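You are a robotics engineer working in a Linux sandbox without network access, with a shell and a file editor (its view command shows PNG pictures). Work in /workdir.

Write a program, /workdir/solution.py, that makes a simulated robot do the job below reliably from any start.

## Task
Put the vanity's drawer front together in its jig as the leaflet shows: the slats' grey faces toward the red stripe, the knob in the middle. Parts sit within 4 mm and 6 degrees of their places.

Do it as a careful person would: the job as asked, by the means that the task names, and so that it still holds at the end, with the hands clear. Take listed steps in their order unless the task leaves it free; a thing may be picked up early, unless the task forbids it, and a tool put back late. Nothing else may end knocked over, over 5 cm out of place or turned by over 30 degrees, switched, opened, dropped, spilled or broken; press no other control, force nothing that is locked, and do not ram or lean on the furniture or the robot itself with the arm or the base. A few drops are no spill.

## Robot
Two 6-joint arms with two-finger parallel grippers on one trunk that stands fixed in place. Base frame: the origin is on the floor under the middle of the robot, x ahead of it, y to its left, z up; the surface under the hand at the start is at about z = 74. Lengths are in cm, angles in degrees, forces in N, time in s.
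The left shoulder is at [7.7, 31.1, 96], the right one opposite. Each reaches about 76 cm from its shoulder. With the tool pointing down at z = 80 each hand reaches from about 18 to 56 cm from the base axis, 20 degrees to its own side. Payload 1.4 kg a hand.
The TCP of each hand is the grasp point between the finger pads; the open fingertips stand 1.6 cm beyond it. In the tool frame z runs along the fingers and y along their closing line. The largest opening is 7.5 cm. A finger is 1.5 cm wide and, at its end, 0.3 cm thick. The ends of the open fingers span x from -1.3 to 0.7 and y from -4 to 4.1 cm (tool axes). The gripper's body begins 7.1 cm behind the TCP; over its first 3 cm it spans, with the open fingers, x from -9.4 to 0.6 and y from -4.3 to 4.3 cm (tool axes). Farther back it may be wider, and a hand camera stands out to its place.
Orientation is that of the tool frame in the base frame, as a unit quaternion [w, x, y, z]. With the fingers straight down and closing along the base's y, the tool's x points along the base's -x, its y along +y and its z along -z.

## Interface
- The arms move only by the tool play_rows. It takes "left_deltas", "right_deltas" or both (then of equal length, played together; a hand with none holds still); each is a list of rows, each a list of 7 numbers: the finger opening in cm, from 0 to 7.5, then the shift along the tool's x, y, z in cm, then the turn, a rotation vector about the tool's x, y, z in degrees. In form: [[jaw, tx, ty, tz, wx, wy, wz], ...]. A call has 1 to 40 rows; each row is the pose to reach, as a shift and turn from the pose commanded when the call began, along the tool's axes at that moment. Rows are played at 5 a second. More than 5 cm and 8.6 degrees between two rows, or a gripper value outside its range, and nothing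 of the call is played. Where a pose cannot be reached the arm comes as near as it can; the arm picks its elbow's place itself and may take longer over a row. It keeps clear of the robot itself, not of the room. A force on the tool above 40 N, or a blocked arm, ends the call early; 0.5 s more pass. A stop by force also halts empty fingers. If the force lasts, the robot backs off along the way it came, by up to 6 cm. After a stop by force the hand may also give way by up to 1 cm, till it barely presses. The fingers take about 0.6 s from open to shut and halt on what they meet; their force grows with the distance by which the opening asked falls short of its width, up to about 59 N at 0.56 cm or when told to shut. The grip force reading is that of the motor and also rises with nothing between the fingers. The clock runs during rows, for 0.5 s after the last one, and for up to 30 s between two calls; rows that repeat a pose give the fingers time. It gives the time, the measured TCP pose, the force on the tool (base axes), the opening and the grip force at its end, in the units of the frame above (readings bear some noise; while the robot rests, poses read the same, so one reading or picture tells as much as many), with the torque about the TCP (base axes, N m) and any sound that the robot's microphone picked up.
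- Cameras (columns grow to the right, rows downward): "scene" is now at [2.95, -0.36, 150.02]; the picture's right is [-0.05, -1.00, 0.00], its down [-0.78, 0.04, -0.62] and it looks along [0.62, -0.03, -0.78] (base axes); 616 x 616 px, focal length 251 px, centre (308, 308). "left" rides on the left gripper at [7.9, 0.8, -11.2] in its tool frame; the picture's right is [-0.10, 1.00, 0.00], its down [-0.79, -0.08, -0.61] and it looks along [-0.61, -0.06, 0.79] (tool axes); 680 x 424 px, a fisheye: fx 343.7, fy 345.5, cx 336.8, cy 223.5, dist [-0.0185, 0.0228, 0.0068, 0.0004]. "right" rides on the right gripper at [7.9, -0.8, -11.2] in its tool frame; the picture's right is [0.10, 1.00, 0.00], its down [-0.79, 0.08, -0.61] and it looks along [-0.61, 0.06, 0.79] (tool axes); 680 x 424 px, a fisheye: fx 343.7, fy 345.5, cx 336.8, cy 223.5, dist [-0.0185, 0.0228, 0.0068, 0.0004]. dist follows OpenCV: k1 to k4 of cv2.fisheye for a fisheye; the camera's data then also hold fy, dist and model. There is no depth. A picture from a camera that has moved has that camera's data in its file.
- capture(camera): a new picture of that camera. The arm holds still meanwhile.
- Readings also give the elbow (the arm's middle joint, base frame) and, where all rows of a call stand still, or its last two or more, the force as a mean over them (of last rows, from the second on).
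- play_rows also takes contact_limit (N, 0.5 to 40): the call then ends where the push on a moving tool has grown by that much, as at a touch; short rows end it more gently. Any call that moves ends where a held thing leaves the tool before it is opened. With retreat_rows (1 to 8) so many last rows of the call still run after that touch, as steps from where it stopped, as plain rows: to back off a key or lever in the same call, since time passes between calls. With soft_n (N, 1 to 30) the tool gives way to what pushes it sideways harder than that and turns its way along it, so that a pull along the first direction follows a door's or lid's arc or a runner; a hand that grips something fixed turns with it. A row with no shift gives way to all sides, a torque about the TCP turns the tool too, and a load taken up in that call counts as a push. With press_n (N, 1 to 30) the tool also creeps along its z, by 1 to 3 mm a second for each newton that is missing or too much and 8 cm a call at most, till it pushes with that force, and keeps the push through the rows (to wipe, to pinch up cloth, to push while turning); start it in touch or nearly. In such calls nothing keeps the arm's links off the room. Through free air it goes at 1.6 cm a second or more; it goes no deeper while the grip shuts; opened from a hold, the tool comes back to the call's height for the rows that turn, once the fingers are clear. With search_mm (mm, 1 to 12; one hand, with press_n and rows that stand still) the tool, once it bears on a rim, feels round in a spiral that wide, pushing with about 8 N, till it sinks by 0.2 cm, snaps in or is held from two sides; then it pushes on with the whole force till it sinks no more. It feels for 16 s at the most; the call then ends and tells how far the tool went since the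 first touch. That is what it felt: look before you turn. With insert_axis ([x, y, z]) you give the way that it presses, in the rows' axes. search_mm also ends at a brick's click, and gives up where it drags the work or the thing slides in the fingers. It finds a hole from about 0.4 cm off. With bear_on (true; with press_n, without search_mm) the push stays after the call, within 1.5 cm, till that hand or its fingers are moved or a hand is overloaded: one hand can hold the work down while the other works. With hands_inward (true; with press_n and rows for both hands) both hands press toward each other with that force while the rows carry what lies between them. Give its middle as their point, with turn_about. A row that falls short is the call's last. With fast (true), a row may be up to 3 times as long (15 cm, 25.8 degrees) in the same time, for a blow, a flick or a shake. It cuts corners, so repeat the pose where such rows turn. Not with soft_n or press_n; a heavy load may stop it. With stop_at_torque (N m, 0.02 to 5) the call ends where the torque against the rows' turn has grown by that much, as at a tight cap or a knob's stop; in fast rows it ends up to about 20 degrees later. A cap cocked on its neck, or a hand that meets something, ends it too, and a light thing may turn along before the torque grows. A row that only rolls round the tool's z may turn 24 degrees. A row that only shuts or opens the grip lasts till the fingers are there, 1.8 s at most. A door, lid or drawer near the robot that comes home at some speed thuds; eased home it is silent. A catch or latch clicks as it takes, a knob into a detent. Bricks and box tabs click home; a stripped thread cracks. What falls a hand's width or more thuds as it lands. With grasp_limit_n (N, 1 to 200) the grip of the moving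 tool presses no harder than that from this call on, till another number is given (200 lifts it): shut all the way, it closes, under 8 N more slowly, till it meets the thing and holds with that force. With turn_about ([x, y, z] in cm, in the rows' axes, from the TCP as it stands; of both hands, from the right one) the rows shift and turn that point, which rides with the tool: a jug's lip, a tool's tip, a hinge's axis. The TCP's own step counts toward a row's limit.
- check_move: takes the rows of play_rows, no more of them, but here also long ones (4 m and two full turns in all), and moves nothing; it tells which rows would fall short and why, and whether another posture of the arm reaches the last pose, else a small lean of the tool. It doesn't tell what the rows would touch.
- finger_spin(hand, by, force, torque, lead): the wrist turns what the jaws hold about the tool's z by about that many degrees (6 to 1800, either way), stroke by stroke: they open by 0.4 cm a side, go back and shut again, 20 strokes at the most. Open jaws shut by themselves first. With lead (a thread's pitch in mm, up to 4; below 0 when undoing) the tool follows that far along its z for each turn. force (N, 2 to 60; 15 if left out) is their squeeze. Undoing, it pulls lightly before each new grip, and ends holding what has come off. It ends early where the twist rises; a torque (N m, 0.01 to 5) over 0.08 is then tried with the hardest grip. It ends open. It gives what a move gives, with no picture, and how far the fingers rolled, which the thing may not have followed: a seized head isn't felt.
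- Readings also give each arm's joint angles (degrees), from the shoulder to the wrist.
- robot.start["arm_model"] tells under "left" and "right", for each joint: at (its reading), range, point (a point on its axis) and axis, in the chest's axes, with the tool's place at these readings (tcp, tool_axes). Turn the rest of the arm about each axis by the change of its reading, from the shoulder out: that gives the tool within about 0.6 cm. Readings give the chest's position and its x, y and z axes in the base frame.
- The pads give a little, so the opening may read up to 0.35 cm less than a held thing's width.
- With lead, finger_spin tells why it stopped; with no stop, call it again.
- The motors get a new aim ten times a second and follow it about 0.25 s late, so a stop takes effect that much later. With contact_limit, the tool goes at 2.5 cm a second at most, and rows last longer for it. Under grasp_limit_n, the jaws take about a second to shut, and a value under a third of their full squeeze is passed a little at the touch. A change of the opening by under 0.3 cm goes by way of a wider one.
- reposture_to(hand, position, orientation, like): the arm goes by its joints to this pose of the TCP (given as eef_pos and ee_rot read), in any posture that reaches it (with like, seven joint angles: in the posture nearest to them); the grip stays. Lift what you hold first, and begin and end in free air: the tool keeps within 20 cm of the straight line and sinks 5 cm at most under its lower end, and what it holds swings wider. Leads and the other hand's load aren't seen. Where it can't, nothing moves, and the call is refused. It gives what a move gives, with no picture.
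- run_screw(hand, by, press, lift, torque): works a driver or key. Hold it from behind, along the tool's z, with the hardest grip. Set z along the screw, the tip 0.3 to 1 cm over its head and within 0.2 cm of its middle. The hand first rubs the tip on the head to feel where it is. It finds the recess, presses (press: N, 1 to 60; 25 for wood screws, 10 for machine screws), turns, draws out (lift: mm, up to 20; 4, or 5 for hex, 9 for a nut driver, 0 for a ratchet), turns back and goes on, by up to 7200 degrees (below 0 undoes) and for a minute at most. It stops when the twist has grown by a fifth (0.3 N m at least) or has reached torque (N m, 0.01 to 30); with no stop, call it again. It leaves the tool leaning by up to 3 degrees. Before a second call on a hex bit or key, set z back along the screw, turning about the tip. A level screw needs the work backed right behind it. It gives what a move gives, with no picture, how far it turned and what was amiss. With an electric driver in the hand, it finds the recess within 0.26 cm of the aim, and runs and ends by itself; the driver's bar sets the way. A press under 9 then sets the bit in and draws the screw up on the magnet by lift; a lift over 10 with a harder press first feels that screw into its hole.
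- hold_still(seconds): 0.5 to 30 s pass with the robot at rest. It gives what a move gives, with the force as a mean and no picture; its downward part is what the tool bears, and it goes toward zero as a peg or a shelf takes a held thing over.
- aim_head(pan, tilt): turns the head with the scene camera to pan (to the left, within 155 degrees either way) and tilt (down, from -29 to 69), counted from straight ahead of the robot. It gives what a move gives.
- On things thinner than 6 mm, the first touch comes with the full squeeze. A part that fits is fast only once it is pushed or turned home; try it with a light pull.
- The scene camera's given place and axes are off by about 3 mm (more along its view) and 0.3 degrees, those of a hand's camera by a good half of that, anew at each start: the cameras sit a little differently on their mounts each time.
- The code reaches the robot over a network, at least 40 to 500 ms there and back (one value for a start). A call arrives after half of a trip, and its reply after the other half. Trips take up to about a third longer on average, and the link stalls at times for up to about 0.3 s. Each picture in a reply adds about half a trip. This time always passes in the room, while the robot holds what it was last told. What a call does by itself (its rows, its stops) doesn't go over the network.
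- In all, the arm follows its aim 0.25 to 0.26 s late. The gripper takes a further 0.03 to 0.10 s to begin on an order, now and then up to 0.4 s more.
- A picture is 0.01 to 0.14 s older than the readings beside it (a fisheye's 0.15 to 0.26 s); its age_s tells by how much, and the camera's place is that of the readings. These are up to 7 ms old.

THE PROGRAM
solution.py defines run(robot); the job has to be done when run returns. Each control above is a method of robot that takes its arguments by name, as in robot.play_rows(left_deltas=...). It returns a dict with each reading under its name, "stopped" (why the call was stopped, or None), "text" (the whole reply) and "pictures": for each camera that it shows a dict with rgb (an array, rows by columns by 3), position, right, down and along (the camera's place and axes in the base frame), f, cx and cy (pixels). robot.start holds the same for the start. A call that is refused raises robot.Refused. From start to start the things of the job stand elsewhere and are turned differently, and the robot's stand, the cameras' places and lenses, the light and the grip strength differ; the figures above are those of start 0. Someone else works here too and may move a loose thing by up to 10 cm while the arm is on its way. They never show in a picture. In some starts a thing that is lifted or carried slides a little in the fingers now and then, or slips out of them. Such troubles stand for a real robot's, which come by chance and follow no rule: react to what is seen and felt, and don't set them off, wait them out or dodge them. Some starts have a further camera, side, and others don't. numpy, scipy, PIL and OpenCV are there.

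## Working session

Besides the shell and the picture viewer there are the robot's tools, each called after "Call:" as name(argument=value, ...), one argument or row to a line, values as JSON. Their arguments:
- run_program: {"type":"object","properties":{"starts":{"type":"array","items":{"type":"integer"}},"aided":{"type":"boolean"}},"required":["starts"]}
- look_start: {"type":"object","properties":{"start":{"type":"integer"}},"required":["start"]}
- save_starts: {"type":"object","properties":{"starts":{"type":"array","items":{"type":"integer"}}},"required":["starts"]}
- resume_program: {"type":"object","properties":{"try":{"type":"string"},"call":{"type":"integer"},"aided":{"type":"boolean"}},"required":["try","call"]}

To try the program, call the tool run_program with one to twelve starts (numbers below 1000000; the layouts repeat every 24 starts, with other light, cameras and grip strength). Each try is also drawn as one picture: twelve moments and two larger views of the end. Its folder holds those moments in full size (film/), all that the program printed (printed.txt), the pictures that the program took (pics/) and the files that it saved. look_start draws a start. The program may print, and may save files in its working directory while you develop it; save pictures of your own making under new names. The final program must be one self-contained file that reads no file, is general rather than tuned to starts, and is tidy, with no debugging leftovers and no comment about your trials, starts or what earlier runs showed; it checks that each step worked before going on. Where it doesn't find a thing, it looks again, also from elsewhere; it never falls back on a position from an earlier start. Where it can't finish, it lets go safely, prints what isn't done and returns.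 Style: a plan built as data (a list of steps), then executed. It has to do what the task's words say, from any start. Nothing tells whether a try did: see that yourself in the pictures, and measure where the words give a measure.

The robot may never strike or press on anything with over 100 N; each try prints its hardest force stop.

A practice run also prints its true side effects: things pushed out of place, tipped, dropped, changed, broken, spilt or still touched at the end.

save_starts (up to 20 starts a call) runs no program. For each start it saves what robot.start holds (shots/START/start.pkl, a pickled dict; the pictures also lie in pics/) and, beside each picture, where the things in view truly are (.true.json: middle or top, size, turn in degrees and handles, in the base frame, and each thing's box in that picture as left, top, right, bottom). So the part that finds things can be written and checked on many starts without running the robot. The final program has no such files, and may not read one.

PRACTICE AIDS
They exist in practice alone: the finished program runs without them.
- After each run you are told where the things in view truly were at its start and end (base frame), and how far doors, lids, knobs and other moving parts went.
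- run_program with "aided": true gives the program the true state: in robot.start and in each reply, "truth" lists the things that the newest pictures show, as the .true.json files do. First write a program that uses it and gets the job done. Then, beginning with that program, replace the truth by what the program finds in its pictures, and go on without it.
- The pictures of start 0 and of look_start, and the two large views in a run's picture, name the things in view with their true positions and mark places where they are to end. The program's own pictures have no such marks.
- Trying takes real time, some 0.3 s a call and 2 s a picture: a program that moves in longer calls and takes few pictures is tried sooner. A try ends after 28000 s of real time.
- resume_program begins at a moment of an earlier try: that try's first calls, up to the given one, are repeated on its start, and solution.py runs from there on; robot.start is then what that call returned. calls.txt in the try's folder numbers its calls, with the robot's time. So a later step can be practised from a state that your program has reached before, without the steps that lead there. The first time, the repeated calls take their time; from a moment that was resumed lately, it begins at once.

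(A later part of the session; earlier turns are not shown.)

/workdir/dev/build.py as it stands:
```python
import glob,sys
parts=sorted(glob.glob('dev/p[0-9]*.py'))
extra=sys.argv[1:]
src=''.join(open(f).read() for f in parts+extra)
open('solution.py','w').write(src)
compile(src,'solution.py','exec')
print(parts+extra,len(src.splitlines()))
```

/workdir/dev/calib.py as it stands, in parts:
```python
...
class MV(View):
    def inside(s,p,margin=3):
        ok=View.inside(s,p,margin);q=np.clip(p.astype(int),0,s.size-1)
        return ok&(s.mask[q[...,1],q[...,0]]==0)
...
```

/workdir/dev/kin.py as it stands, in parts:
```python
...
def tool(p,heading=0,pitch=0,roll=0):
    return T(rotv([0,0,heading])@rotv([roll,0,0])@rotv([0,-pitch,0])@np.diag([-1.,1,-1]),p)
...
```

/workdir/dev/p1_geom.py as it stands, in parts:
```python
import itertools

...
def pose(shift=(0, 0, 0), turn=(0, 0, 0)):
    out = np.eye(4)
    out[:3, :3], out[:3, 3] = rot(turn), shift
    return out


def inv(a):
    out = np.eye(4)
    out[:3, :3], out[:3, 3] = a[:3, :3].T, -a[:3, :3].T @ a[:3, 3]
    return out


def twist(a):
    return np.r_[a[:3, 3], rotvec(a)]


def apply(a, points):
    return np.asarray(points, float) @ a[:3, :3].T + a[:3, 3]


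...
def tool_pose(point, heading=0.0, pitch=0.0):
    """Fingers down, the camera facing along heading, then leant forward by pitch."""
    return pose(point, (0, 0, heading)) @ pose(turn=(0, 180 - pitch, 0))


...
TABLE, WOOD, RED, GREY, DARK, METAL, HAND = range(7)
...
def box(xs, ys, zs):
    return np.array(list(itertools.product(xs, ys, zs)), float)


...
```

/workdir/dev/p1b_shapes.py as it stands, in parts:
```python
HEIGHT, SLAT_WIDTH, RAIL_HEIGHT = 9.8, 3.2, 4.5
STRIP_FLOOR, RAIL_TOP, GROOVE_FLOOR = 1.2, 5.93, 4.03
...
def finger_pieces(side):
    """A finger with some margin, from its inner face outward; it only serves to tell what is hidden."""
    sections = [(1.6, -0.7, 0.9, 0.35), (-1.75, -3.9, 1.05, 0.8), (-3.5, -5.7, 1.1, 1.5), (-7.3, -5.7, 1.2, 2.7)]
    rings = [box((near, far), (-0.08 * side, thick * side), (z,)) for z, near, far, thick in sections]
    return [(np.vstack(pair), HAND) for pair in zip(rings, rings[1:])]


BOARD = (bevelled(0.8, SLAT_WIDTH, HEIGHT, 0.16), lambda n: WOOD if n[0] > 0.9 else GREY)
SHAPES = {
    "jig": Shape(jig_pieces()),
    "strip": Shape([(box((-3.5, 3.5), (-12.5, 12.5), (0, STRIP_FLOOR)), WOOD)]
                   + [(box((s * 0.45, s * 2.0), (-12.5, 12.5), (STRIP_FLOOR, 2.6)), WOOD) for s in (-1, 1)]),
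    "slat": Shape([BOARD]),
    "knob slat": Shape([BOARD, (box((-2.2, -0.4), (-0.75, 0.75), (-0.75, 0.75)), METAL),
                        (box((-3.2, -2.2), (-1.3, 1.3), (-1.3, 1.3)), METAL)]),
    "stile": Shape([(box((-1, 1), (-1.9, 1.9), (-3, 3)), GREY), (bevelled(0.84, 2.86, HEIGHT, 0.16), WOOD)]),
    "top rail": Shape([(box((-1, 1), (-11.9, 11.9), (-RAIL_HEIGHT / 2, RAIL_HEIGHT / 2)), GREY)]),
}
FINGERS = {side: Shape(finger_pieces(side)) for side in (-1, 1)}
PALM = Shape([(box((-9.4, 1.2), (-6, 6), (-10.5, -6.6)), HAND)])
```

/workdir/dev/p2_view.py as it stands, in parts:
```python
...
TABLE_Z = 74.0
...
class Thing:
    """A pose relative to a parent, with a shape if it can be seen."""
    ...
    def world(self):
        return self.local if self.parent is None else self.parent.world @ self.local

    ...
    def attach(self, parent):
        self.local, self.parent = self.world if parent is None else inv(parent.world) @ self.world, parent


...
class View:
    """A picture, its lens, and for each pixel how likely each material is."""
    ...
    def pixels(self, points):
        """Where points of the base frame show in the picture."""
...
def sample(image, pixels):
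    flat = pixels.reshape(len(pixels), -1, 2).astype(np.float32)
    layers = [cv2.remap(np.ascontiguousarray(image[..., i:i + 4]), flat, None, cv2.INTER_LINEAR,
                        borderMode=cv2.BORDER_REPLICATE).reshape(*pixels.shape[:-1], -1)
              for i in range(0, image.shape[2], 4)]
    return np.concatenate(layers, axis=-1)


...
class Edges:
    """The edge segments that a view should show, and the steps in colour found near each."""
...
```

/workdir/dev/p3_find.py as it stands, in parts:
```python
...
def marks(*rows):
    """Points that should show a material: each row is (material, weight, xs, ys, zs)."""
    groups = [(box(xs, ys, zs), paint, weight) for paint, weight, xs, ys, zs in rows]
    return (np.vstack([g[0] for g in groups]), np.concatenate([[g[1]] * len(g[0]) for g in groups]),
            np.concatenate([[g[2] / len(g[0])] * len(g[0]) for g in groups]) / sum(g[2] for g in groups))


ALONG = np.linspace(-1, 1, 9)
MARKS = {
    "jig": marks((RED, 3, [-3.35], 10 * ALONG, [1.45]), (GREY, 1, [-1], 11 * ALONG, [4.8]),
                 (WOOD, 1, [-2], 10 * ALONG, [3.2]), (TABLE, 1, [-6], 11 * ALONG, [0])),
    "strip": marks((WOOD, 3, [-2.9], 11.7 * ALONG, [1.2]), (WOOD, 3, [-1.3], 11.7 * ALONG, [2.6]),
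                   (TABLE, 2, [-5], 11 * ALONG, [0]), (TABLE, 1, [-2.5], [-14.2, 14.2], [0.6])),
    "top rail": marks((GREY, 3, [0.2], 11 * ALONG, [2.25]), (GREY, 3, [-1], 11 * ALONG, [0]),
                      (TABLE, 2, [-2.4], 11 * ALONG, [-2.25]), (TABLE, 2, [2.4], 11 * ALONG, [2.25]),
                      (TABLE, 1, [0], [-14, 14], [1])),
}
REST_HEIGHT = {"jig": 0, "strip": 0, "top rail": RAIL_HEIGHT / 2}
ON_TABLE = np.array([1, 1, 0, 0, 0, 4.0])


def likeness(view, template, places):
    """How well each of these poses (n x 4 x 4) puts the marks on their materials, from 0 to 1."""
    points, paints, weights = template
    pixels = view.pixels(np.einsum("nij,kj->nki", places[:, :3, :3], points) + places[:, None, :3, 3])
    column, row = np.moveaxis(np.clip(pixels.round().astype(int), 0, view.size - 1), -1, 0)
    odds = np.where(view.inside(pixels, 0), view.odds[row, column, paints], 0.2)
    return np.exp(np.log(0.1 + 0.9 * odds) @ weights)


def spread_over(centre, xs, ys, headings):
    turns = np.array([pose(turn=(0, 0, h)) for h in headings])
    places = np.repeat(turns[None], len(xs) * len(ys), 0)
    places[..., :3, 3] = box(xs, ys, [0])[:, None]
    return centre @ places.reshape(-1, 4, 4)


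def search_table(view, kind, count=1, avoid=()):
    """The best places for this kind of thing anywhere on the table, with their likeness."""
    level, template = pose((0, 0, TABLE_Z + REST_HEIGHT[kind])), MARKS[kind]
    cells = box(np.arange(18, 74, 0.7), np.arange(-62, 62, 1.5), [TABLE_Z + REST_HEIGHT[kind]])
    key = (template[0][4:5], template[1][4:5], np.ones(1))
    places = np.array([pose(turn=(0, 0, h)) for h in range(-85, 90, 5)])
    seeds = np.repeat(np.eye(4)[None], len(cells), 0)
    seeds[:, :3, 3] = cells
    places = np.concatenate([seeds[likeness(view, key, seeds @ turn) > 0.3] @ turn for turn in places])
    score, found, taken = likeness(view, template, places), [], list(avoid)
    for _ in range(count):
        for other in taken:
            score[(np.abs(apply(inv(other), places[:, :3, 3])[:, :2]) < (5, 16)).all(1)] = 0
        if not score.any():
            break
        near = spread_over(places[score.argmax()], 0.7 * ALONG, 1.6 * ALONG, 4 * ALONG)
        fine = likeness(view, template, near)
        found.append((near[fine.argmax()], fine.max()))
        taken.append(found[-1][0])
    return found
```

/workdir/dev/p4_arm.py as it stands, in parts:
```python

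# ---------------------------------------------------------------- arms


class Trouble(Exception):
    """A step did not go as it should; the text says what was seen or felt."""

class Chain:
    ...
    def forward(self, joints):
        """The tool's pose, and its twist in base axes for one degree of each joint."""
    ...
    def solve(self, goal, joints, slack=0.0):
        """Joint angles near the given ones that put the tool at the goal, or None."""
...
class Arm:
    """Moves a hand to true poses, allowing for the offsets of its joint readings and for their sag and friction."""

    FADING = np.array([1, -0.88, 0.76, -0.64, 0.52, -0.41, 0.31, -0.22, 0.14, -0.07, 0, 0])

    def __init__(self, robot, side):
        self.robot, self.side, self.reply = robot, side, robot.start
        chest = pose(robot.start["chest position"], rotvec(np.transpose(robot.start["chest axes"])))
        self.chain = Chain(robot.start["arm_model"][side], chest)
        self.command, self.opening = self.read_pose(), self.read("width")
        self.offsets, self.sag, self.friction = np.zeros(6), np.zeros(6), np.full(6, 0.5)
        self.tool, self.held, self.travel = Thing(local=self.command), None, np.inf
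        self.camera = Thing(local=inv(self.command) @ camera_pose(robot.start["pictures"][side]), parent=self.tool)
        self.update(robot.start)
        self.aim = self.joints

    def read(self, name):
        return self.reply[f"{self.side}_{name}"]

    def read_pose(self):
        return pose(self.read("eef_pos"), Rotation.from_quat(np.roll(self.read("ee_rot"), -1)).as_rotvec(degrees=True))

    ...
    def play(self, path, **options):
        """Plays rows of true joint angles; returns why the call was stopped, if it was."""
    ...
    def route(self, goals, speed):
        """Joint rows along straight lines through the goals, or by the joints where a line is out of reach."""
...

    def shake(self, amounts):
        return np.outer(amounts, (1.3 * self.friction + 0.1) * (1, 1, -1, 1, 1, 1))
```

View /workdir/v/a.png

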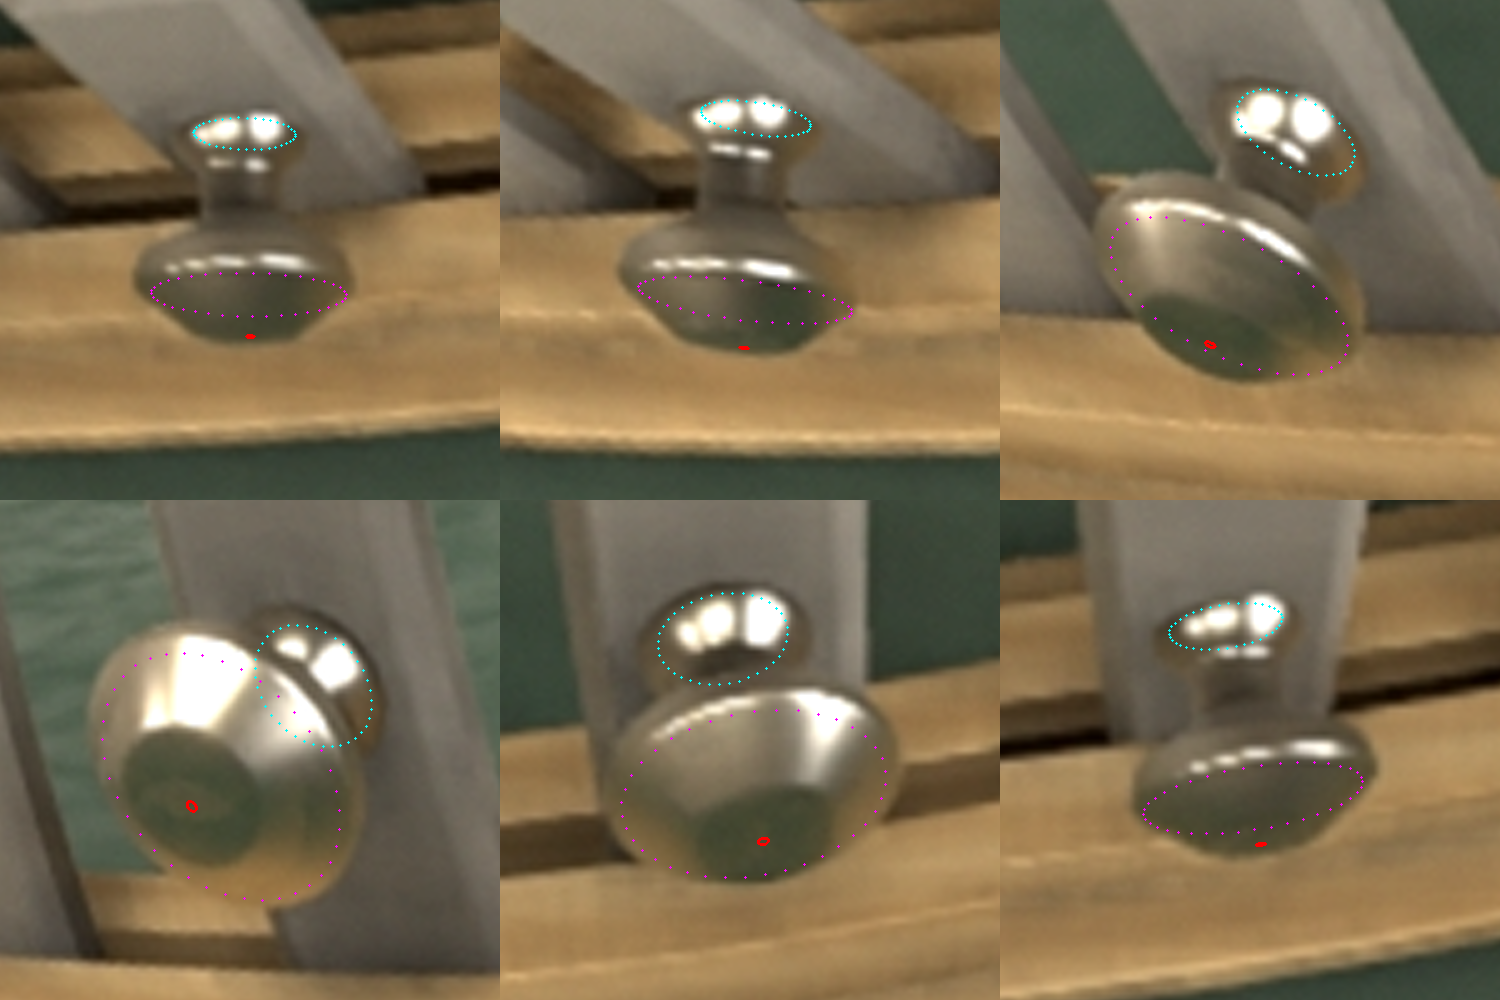

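```bash
cd /workdir; python3 - <<'EOF'
import re
s=open('dev/p1b_shapes.py').read()
s=s.replace('''[BOARD, (box((-2.2, -0.4), (-0.75, 0.75), (-0.75, 0.75)), METAL),
                        (box((-3.2, -2.2), (-1.3, 1.3), (-1.3, 1.3)), METAL)]''','''[BOARD, (rings((-0.4, 1.0), (-1.9, 0.7)), METAL),
                        (rings((-1.8, 0.9), (-2.1, 1.55), (-2.6, 1.6), (-3.25, 0.8)), METAL)]''')
s=s.replace('rings = [box','slices = [box').replace('zip(rings, rings[1:])','zip(slices, slices[1:])')
open('dev/p1b_shapes.py','w').write(s)
s=open('dev/p1_geom.py').read()
s+='''

def rings(*sections):
    """Points of a round piece about the x axis; each section is (x, radius)."""
    angles = np.arange(10) * np.pi / 5
    return np.array([(x, radius * np.cos(a), radius * np.sin(a)) for x, radius in sections for a in angles])
'''
open('dev/p1_geom.py','w').write(s)

s=open('dev/p3_find.py').read()
s=s.replace('''Points that should show a material: each row is (material, weight, xs, ys, zs).''','''Points that show a material, or with a weight below 0 don't: each row is (material, weight, xs, ys, zs).''')
s=s.replace("/ sum(g[2] for g in groups))","/ sum(abs(g[2]) for g in groups))")
s=s.replace('''                      (TABLE, 1, [0], [-14, 14], [1])),
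''','''                      (TABLE, 1, [0], [-14, 14], [1])),
    "slat": marks((GREY, 3, [-0.4], [-1.2, 0, 1.2], [1.6, 3, 4.3]), (GREY, 1, [-0.4], [-1.25, 1.25], [-2, -0.5]),
                  (GREY, -2, [0], [-2.6, 2.6], [-2, 0, 2, 4])),
    "stile": marks((GREY, 3, [-1], [-1.5, 0, 1.5], [-1.8, 0.5, 2.4]), (WOOD, 2, [-0.4], [-1, 0, 1], [3.7, 4.4]),
                   (GREY, -2, [0], [-3.1, 3.1], [-2, 0, 2])),
''')
s=s.replace('''    odds = np.where(view.inside(pixels, 0), view.odds[row, column, paints], 0.2)
    return np.exp(np.log(0.1 + 0.9 * odds) @ weights)''','''    odds = view.odds[row, column, paints]
    odds = np.where(view.inside(pixels, 0), np.where(weights < 0, 1 - odds, odds), 0.3)
    return np.exp(np.log(0.1 + 0.9 * odds) @ np.abs(weights))''')
s=s.replace("    level, template = pose((0, 0, TABLE_Z + REST_HEIGHT[kind])), MARKS[kind]\n","    template = MARKS[kind]\n")
s+='''

def search_near(view, thing):
    """Moves a thing on the table to where it best fits the view, if that is clearly better; returns its likeness."""
    template, place = MARKS[thing.name], thing.world
    before = likeness(view, template, place[None])[0]
    for xs, ys, headings in ((np.arange(-12, 12.1, 0.6), np.arange(-12, 12.1, 1.5), np.arange(-24, 25, 4)),
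                             (0.6 * ALONG, 1.6 * ALONG, 3 * ALONG)):
        places = spread_over(place, xs, ys, headings)
        score = likeness(view, template, places)
        place = places[score.argmax()]
    if score.max() > before + 0.03:
        thing.local = place
    return max(before, score.max())


def search_strip(view, strip):
    """The parts that seem to stand in a strip."""
    places = spread_over(pose((0, 0, STRIP_FLOOR + HEIGHT / 2)), [0], np.arange(-11.6, 11.7, 0.1), [0])
    kinds, parts = ("slat", "stile"), []
    score = np.array([likeness(view, MARKS[kind], strip.world @ places) for kind in kinds])
    score = cv2.blur(score, (5, 1))
    while score.max() > 0.5:
        kind, index = np.unravel_index(score.argmax(), score.shape)
        part = Thing(SHAPES[kinds[kind]], places[index], strip, kinds[kind])
        if part.name == "slat" and roughness(view, part) > 0.12:
            part.name, part.shape = "knob slat", SHAPES["knob slat"]
        parts.append(part)
        score[:, max(index - 30, 0):index + 31] = 0
    return parts


def roughness(view, slat):
    """How uneven the brightness is round the middle of a slat's face; a shiny knob makes it very uneven."""
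    points = box([-0.4], np.linspace(-0.9, 0.9, 12), np.linspace(-1.6, 1.2, 16))
    level = sample(view.level[..., None], view.pixels(apply(slat.world, points))[None])[0, :, 0]
    return np.std(level - points @ np.linalg.lstsq(points, level, rcond=None)[0])
'''
open('dev/p3_find.py','w').write(s)

s=open('dev/p4_arm.py').read()
s=s.replace('''0.14, -0.07, 0, 0])
''','''0.14, -0.07, 0, 0])
    SHAKE = np.array([0.36, 0.68, -0.65, 0.68, 0.58, 0.5])
''')
s=s.replace('self.read_pose(), self.read("width")','self.read_pose(), FULLY_OPEN')
s=s.replace("self.offsets, self.sag, self.friction = np.zeros(6), np.zeros(6), np.full(6, 0.5)","self.offsets, self.sag = np.zeros(6), np.zeros(6)")
s=s.replace('''# ---------------------------------------------------------------- arms

''','''# ---------------------------------------------------------------- arms

FULLY_OPEN = 7.5

''')
s=s[:s.index('    def shake(')]
s+='''    def reaches(self, *goals):
        return all(self.chain.solve(goal, self.aim) is not None for goal in goals)

    def within_reach(self, goal, back):
        """The goal, drawn back in this direction as far as the arm needs it."""
        for length in range(0, 16):
            if self.reaches(pose(np.multiply(back, length)) @ goal):
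                break
        return pose(np.multiply(back, length)) @ goal

    def go(self, *goals, speed=3.2, settle=False):
        """A move through free air. To settle, a fading shake frees the joints of their friction."""
        path = self.route(goals, speed)
        stopped = self.play(path + list(path[-1] + np.outer(self.FADING if settle else [0], self.SHAKE)))
        if stopped:
            raise Trouble(f"the {self.side} arm was stopped: {stopped}")
        if settle:
            lag = self.aim - self.joints
            self.sag += lag * (0.3 if np.abs(lag).max() < 0.7 else 0.8)

    def ease(self, *goals, speed=0.3, sway=(0, 0, 0), linger=0):
        """A slow move that may touch things. The joints tremble to stay free, and the hand may sway."""
        path = self.route(goals, speed)
        path += [path[-1]] * linger
        swing = np.linalg.solve(self.chain.forward(path[-1])[1], np.r_[sway, 0, 0, 0])
        path = [joints + 0.8 * (-1) ** (len(path) - row) * self.SHAKE + swing * np.sin(row * np.pi / 3)
                for row, joints in enumerate(path)] + list(path[-1] + np.outer([0.6, -0.4, 0.2, 0], self.SHAKE))
        stopped = self.play(path)
        if stopped:
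            raise Trouble(f"the {self.side} arm was stopped: {stopped}")

    def grip(self, opening):
        self.opening = opening
        self.play([self.aim] * 3)

    def view(self):
        picture = self.robot.capture(camera=self.side)["pictures"][self.side]
        half = max(self.read("width"), 0) / 2
        fingers = [Thing(shape, pose((0, side * half, 0)), self.tool) for side, shape in FINGERS.items()]
        return View(picture, self.camera, fingers + [Thing(PALM, parent=self.tool)])

    def doubt(self):
        """How far the hand may be from where it is believed to be; this grows with the way since the last look."""
        return np.repeat([0.05, 0.12], 3) * (1 + min(self.travel, 50) / 10)

    def learn(self):
        """Takes the tool's pose, as a picture has corrected it, into the offsets of the joints."""
        joints = self.chain.solve(self.tool.local, self.joints, slack=30)
        if joints is not None:
            change = joints - self.joints
            self.offsets, self.aim, self.joints, self.travel = self.offsets + change, self.aim + change, joints, 0.0
'''
open('dev/p4_arm.py','w').write(s)
EOF
cat > dev/p5_job.py <<'EOF'


# ---------------------------------------------------------------- the job

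# How a part is held: the grasp point on it, the hand's heading and its choice of pitches, the width
# between the fingers, and what the part can do in them (spreads of a twist, in the part's axes).
Grip = namedtuple("Grip", "point heading pitches width play")
GRIPS = {
    "stile": Grip((0, 0, 2.2), 0, (27, 33, 39, 45, 51), 3.8, (0.15, 0.08, 0.15, 0.5, 1.2, 0.5)),
    "slat": Grip((0, 0, 4.1), 0, (27, 33, 39, 45, 51), 3.2, (0.15, 0.08, 0.15, 0.5, 1.5, 0.8)),
    "knob slat": Grip((-2.55, 0, 0.1), 0, (45, 51), 3.0, (0.15, 0.1, 0.15, 2.0, 2.0, 2.0)),
    "top rail": Grip((0, 0, 1.0), 90, (26, 20, 32), 2.0, (0.08, 0.2, 0.15, 1.0, 0.5, 0.4)),
}
SIDES = {"left": 1, "right": -1}
UP = np.array([0, 0, 1.0])
SEAT = GROOVE_FLOOR + HEIGHT / 2
CAP = GROOVE_FLOOR + HEIGHT - (RAIL_TOP - GROOVE_FLOOR) + RAIL_HEIGHT / 2
CARRY_Z = TABLE_Z + GROOVE_FLOOR + HEIGHT + 1.5
IN_SLOT = np.array([0.03, 0.4, 0.03, 0.5, 1.5, 0.5])
IN_GROOVE = np.array([0.03, 0.25, 0.2, 2.5, 1.5, 0.5])
SEEN = 0.5


def shifted(place, by):
    return pose(by) @ place


class Job:
    def __init__(self, robot):
        self.robot = robot
        self.arms = {side: Arm(robot, side) for side in SIDES}
        self.jig, self.rail, self.strips, self.loose, self.placed = None, None, {}, [], []

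    def things(self):
        held = [arm.held for arm in self.arms.values()]
        known = [self.jig, self.rail, *self.strips.values(), *self.loose, *self.placed, *held]
        return list(dict.fromkeys(thing for thing in known if thing))

    # ------------------------------------------------------------ looking

    def rest(self, arm):
        goal = tool_pose((29, 42 * SIDES[arm.side], 99), 0, 20)
        if arm.tool.world[1, 3] * SIDES[arm.side] < 39 or arm.tool.world[0, 3] > 34:
            self.rise(arm, goal)

    def rise(self, arm, goal, **options):
        """Goes to a goal over everything that stands on the table."""
        start = arm.chain.forward(arm.aim)[0]
        hang = 2.0 if arm.held is None else 9.0
        over = [arm.within_reach(shifted(p, UP * (CARRY_Z + hang - p[2, 3])), (-1, 0, 0))
                for p in (start, goal) if p[2, 3] < CARRY_Z + hang - 0.5]
        arm.go(*over, goal, **options)

    def survey(self):
        """Finds the jig, the strips and the top rail with the head's camera."""
        for arm in self.arms.values():
            self.rest(arm)
        for head in (None, (0, 55), (20, 55), (-20, 55)):
            if head:
                self.robot.aim_head(pan=head[0], tilt=head[1])
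            view = View(self.robot.capture(camera="scene")["pictures"]["scene"])

            def find(kind, count, avoid):
                found = [Thing(SHAPES[kind], place, name=kind)
                         for place, score in search_table(view, kind, count, avoid) if score > 0.7]
                return [thing for thing in found if fit([view], [thing], {thing: ON_TABLE}, radii=(5, 3))[thing] > SEEN]

            self.jig = self.jig or next(iter(find("jig", 1, [])), None)
            if self.jig:
                strips = sorted(find("strip", 2, [self.jig.world]), key=lambda strip: -strip.world[1, 3])
                rails = find("top rail", 1, [self.jig.world])
                if len(strips) == 2 and rails:
                    self.strips, self.rail, self.loose = dict(zip(SIDES, strips)), rails[0], []
                    return
        raise Trouble("the jig, the two strips and the top rail were not all found")

    def look(self, arm, anchor, free=None, fitted=(), view=None, wide=False):
        """Fits the hand's pose and the free things to a picture; the hand's counts if the anchor is borne out."""
        view = view or arm.view()
        free = {arm.tool: arm.doubt(), **(free or {})}
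        before = {thing: thing.local for thing in free}
        fitted = [anchor, *fitted] + [thing for thing in free if thing.shape]
        radii = (24, 10, 4) if wide else (12, 6, 3) if arm.travel > 12 else (7, 4, 3)
        support = fit([view], self.things(), free, fitted, radii)
        if support[anchor] > SEEN:
            arm.learn()
        else:
            for thing, local in before.items():
                thing.local = local
        return support

    def jig_vantage(self, arm, y):
        return arm.within_reach(self.jig.world @ tool_pose((-7.5, y, 22), 0, 22), (-1, 0, 0))

    def calibrate(self, arm):
        """The first look at the jig tells how far the hand truly is from where its joints read."""
        for y in (5, 0, 9):
            self.rise(arm, self.jig_vantage(arm, y * SIDES[arm.side]))
            view, before = arm.view(), arm.tool.local
            eye, steps = arm.camera.world, np.arange(-9, 9.1, 1.0)
            turns = np.array([eye @ pose(turn=turn) @ inv(eye) for turn in box(steps, steps, steps[::2])])
            arm.tool.local = inv(turns[likeness(view, MARKS["jig"], turns @ self.jig.world).argmax()]) @ before
            if self.look(arm, self.jig, {arm.tool: [0.7] * 3 + [2] * 3}, view=view, wide=True)[self.jig] > 0.65:
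                return
            arm.tool.local = before
        raise Trouble(f"the {arm.side} hand's camera did not find the jig")

    def inspect_strip(self, arm):
        """Looks at the strip on this arm's side and lists the parts in it."""
        strip = self.strips[arm.side]
        for y in (0, -1.5, 1.5):
            start = strip.world
            self.rise(arm, arm.within_reach(start @ tool_pose((-7, y, 17), 0, 33), -start[:3, 0]))
            view = arm.view()
            self.loose = [part for part in self.loose if part.parent is not strip]
            if search_near(view, strip) < 0.55:
                continue
            self.look(arm, strip, {strip: ON_TABLE}, view=view)
            parts = search_strip(view, strip)
            self.loose += parts
            support = self.look(arm, strip, {strip: ON_TABLE, **dict.fromkeys(parts, IN_SLOT)}, view=view)
            self.loose = [part for part in self.loose if part not in parts or support[part] > SEEN]
            if support[strip] > SEEN and np.linalg.norm((strip.world - start)[:2, 3]) < 4:
                return [part for part in parts if part in self.loose]
        raise Trouble(f"the {arm.side} strip was not found where it had been")

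    # ------------------------------------------------------------ picking

    def choose_grip(self, arm, part, goal):
        """The hand's pose in the part's axes, such that the arm reaches both the part and its place."""
        grip = GRIPS[part.name]
        over = 11 if part.name == "knob slat" else 4
        for pitch in grip.pitches:
            hold = tool_pose(grip.point, grip.heading, pitch)
            if arm.reaches(part.world @ hold, shifted(part.world @ hold, 3.5 * UP), shifted(goal @ hold, over * UP)):
                return hold
        raise Trouble(f"the {arm.side} arm cannot reach the {part.name}")

    def pick(self, arm, kind, goal):
        parts = [part for part in self.inspect_strip(arm) if part.name == kind]
        if not parts:
            raise Trouble(f"no {kind} stands in the {arm.side} strip")
        part = min(parts, key=lambda part: np.linalg.norm((part.world - goal)[:2, 3]))
        strip, hold = part.parent, self.choose_grip(arm, part, goal)
        arm.opening = GRIPS[kind].width + 2.2
        near = part.world @ pose((-3.5, 0, 7.5 - hold[2, 3])) @ hold
        arm.go(near)
        free = {strip: ON_TABLE * 0.3, part: IN_SLOT * (1, 0.3, 1, 1, 1, 1)}
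        if self.look(arm, part, free, [other for other in self.loose if other.parent is strip])[part] < SEEN:
            raise Trouble(f"the {kind} is no longer where it was seen")
        grasp = part.world @ hold
        arm.go(grasp @ pose((0, 0, -3.5)), grasp, speed=1.5, settle=True)
        self.close_on(arm, part)
        arm.ease(shifted(arm.tool.world, 2.6 * UP), speed=0.6)
        return part

    def close_on(self, arm, part):
        arm.grip(0)
        width = GRIPS[part.name].width
        if abs(arm.read("width") - width + 0.1) > 0.45:
            found = arm.read("width")
            arm.grip(width + 2)
            raise Trouble(f"the fingers closed to {found} cm, not on the {part.name}")
        part.attach(arm.tool)
        part.local[1, 3] = 0
        arm.held = part
        self.loose = [other for other in self.loose if other is not part]

    # ------------------------------------------------------------ placing

    def hand_for(self, arm, place):
        """The hand's pose that brings the held part to this place in the jig's axes."""
        return self.jig.world @ place @ inv(arm.held.local)

    def in_jig(self, part):
        return inv(self.jig.world) @ part.world

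    def watch_held(self, arm, scale=1.0):
        """Measures the held part against the jig."""
        part, view = arm.held, arm.view()
        before = part.local
        support = self.look(arm, self.jig, {part: np.multiply(GRIPS[part.name].play, scale)}, self.placed, view)
        if support[part] < 0.6:
            part.local = before
            support = self.look(arm, self.jig, {part: np.multiply(GRIPS[part.name].play, 6)}, self.placed, view, True)
        if min(support[part], support[self.jig]) < 0.4:
            raise Trouble(f"the held {part.name} could not be measured against the jig")

    def line_up(self, arm, place):
        for _ in range(4):
            arm.go(self.hand_for(arm, place), speed=1.5, settle=True)
            self.watch_held(arm, 0.6)
            error = twist(inv(place) @ self.in_jig(arm.held))
            if np.abs(error / (0.15, 0.15, 0.3, 1.2, 1.2, 1.2)).max() < 1:
                return
        raise Trouble(f"the {arm.held.name} could not be lined up")

    def lower(self, arm, place, depth, sway):
        """Feels the held part in, from this depth above the place; True if it went in."""
        for linger in (0, 12):
            arm.ease(self.hand_for(arm, shifted(place, (depth - 1.1) * UP)), speed=0.25,
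                     sway=self.jig.world[:3, :3] @ sway * (1 + linger / 8), linger=linger)
            if self.in_jig(arm.held)[2, 3] < place[2, 3] + depth - 0.6:
                return True
        return False

    def enter(self, arm, place, depth, sway):
        for _ in range(3):
            self.line_up(arm, shifted(place, (depth + 0.5) * UP))
            if self.lower(arm, place, depth, sway):
                return
            arm.ease(self.hand_for(arm, shifted(place, (depth + 0.5) * UP)), speed=0.5)
        raise Trouble(f"the {arm.held.name} did not go in")

    def put(self, arm, step):
        part, outward = arm.held, np.sign(step.y)
        home = pose((0, step.y, SEAT))
        self.rise(arm, self.jig_vantage(arm, step.y))
        self.watch_held(arm)
        depth = RAIL_TOP - GROOVE_FLOOR
        if part.name == "slat":
            corner = pose((0, -outward * SLAT_WIDTH / 2, -HEIGHT / 2))
            home = home @ corner @ pose(turn=(7 * outward, 0, 0)) @ inv(corner)
            beside = shifted(home, (0, -0.5 * outward, 0))
            arm.go(self.hand_for(arm, shifted(beside, (-2.5, 0, 5))))
            self.enter(arm, beside, depth, (0.15, 0, 0))
            arm.ease(self.hand_for(arm, shifted(beside, 0.2 * UP)),
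                     self.hand_for(arm, shifted(home, (0, 0.25 * outward, 0.15))))
            arm.ease(self.hand_for(arm, shifted(home, -0.3 * UP)))
        elif part.name == "stile":
            arm.go(self.hand_for(arm, shifted(home, (-2.5, 0, 5))))
            self.enter(arm, home, depth, (0.15, 0.07, 0))
            arm.ease(self.hand_for(arm, shifted(home, -0.5 * UP)), linger=2)
        else:
            arm.go(self.hand_for(arm, shifted(home, (-2.5, 0, HEIGHT + 2))))
            self.enter(arm, home, HEIGHT, (0, 0.15, 0))
            arm.ease(self.hand_for(arm, shifted(home, (depth + 0.5) * UP)), speed=0.5)
            self.enter(arm, home, depth, (0.15, 0, 0))
            arm.ease(self.hand_for(arm, shifted(home, -0.5 * UP)), linger=2)
        self.release(arm, 0.5 if part.name == "slat" else 1.5)
        here = arm.tool.world
        arm.ease(shifted(here, 3.2 * part.world[:3, 2]) if part.name == "slat" else here @ pose((0, 0, -3)), speed=0.6)
        part.local = pose((0, step.y, SEAT))
        self.check(arm, step.y)

    def release(self, arm, gap):
        part, arm.held = arm.held, None
        part.attach(self.jig)
        self.placed.append(part)
        arm.grip(GRIPS[part.name].width + gap)

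    def check(self, arm, y):
        arm.opening = FULLY_OPEN
        arm.go(arm.within_reach(self.jig.world @ tool_pose((-8, y / 2, 19), 0, 30), (-1, 0, 0)))
        support = self.look(arm, self.jig, dict.fromkeys(self.placed, IN_GROOVE))
        return support

    def do(self, step):
        arm = self.arms[step.hand]
        for other in self.arms.values():
            if other is not arm:
                self.rest(other)
        if arm.travel == np.inf:
            self.calibrate(arm)
        self.pick(arm, step.part, self.jig.world @ pose((0, step.y, SEAT)))
        self.put(arm, step)


Step = namedtuple("Step", "part hand y")
PLAN = [
    Step("stile", "left", 10.01),
    Step("stile", "right", -10.01),
    Step("slat", "right", -6.5),
    Step("slat", "left", 6.5),
    Step("slat", "left", 3.27),
    Step("slat", "right", -3.27),
    Step("knob slat", "left", 0.0),
]


def run(robot):
    job = Job(robot)
    try:
        job.survey()
        for step in PLAN:
            job.do(step)
    except Trouble as trouble:
        print("Not done:", trouble)
EOF
sed -i 's/^import itertools$/import itertools\nfrom collections import namedtuple/' dev/p1_geom.py
cat > dev/x_log.py <<'EOF'


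# ---- development hooks
import pickle, time, sys, traceback
np.set_printoptions(precision=2,suppress=True,linewidth=220)
_LOG=open('log.txt','w',buffering=1);_N=[0];_JOB=[None];_T0=time.time()
def _log(*a): print(*a,file=_LOG)
def _overlay(view,things,fitted,scale=1.5,gain=1.3):
    im=cv2.resize(np.clip(view.rgb*gain,0,255).astype(np.uint8),None,fx=scale,fy=scale,interpolation=cv2.INTER_CUBIC)
    e=Edges(view,things,fitted or things,3)
    ok=((np.abs(e.shift)<1.6)&(e.strength>.1)).any(1)
    for m,n,o in zip(e.middle,e.normal,ok):
        t=np.array([-n[1],n[0]])*(2.0 if view.dist is not None else 1)
        a=((m-t+.5)*scale-.5)*16;b=((m+t+.5)*scale-.5)*16
        cv2.line(im,tuple(int(x) for x in a),tuple(int(x) for x in b),(0,255,255) if o else (255,0,255),1,cv2.LINE_AA,4)
    if view.dist is not None: im=im[::-1,::-1]
    return np.ascontiguousarray(im[...,::-1])
_fit=fit
def fit(views,things,free,fitted=None,radii=(8,4,3),priors=None):
    before={t:t.local.copy() for t in free}
    s=_fit(views,things,free,fitted,radii,priors)
    _N[0]+=1;job=_JOB[0]
    _log(f'  fit#{_N[0]} r{radii[0]}',' '.join(f'{t.name}:{v:.2f}' for t,v in s.items() if fitted is None or t in fitted))
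    for t in free:
        extra=''
        if t.shape and job and job.jig and t is not job.jig and (t.parent is job.jig or t.parent in [a.tool for a in job.arms.values()]): extra=f' in jig {twist(job.in_jig(t))}'
        elif t.shape: extra=f' at {twist(t.world)}'
        _log('     ',t.name or 'tool',twist(inv(before[t])@t.local),extra)
    for k,v in enumerate(views):
        if v.dist is not None: cv2.imwrite(f'fit_{_N[0]:03d}{"abc"[k]}.jpg',_overlay(v,things,fitted),[1,88])
    return s
_play=Arm.play
_CALLS=[0]
def _play2(self,path,**o):
    r=_play(self,path,**o);job=_JOB[0]
    want=self.chain.forward(path[-1])[0]
    held=f' held {twist(job.in_jig(self.held))}' if self.held else ''
    _log(f' {self.side} {sys._getframe(1).f_code.co_name}<{sys._getframe(2).f_code.co_name} n{len(path)} t{self.reply["t"]} at {self.tool.world[:3,3]} err {self.tool.world[:3,3]-want[:3,3]} F{self.read("wrist_force")} w{self.read("width")}{held}',r or '')
    if r or 'short' in self.reply['text'] or 'sound' in self.reply['text']: _log('   TEXT',[l for l in self.reply['text'].splitlines() if not l.startswith(('left_','right_','chest','head','t:'))])
    return r
Arm.play=_play2
_view=Arm.view
def _view2(self):
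    cap=self.robot.capture
    class R:
        def capture(s,**k):
            r=cap(**k)
            tr=r.get('truth')
            if tr:
                tr=tr if isinstance(tr,list) else tr.get('things',tr)
                _log('   truth',' | '.join(f"{t['name'].split()[0][:2]}{t['name'].split()[-1][:3]} {t['centre']} y{t['yaw']+90:.0f} t{t['tilt']}" for t in tr if 'centre' in t and t['centre'][2]>80.5))
            return r
    robot,self.robot=self.robot,R()
    try: return _view(self)
    finally: self.robot=robot
Arm.view=_view2
def _wrap(name):
    f=getattr(Job,name)
    def g(self,*a,**k):
        _JOB[0]=self
        _log(f'== {name}',[x for x in a if isinstance(x,(str,tuple,float))],f'{time.time()-_T0:.0f}s')
        try: return f(self,*a,**k)
        except Trouble as t: _log('!! TROUBLE in',name,t);raise
    setattr(Job,name,g)
for _n in ('survey','calibrate','do','pick','put','check','enter','cap','recover','mend'):
    if hasattr(Job,_n): _wrap(_n)
_rough=roughness
def roughness(view,slat):
    r=_rough(view,slat);_log('   rough',round(float(r),3),round(slat.local[1,3],1));return r
EOF
python3 dev/build.py dev/x_log.py
```

```text
['dev/p1_geom.py', 'dev/p1b_shapes.py', 'dev/p2_view.py', 'dev/p3_find.py', 'dev/p4_arm.py', 'dev/p5_job.py', 'dev/x_log.py'] 1014
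```

Call:
run_program(
  starts=[0],
  aided=true,
)

```text
start 0: the program ran to its end; ended at 193 s after 99 calls; force stops 0; side effects: df slat1 is still touched; picture: runs/008_start0/film.png
truly, at the start (base frame, cm): drawer stile middle [44.3, 17.0, 80.1], turned -107.0 degrees; plain slat middle [46.2, 23.2, 80.1], turned -107.0 degrees; plain slat middle [49.9, 35.3, 80.1], turned -107.0 degrees; knob slat middle [46.6, 29.9, 80.0], turned -107.0 degrees; plain slat middle [56.4, -17.4, 80.1], turned -103.0 degrees; plain slat middle [53.3, -31.1, 80.1], turned -103.0 degrees; drawer stile middle [54.9, -24.2, 80.1], turned -103.0 degrees; grooved rail middle [34.4, -25.2, 76.2], turned -91.0 degrees; slotted strip middle [47.1, 26.0, 75.3], turned -107.0 degrees; slotted strip middle [54.4, -26.2, 75.3], turned -103.0 degrees
truly, at the end (base frame, cm): drawer stile middle [48.0, 5.0, 83.0], turned -90.0 degrees; plain slat middle [48.0, 1.5, 82.9], turned -90.0 degrees; plain slat middle [45.8, -3.4, 88.5], turned -91.0 degrees; knob slat middle [46.5, 29.9, 80.0], turned -107.0 degrees; plain slat middle [48.0, -11.5, 82.9], turned -90.0 degrees; plain slat middle [53.3, -31.1, 80.1], turned -103.0 degrees; drawer stile middle [48.0, -15.0, 83.0], turned -90.0 degrees; grooved rail middle [34.4, -25.2, 76.2], turned -91.0 degrees; slotted strip middle [54.4, -26.2, 75.3], turned -103.0 degrees; leaflet middle [73.5, -14.2, 87.3], turned -91.0 degrees; slotted strip middle [47.0, 26.1, 75.3], turned -107.0 degrees
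Not done: the left arm does not reach [48. -4. 90.]
```

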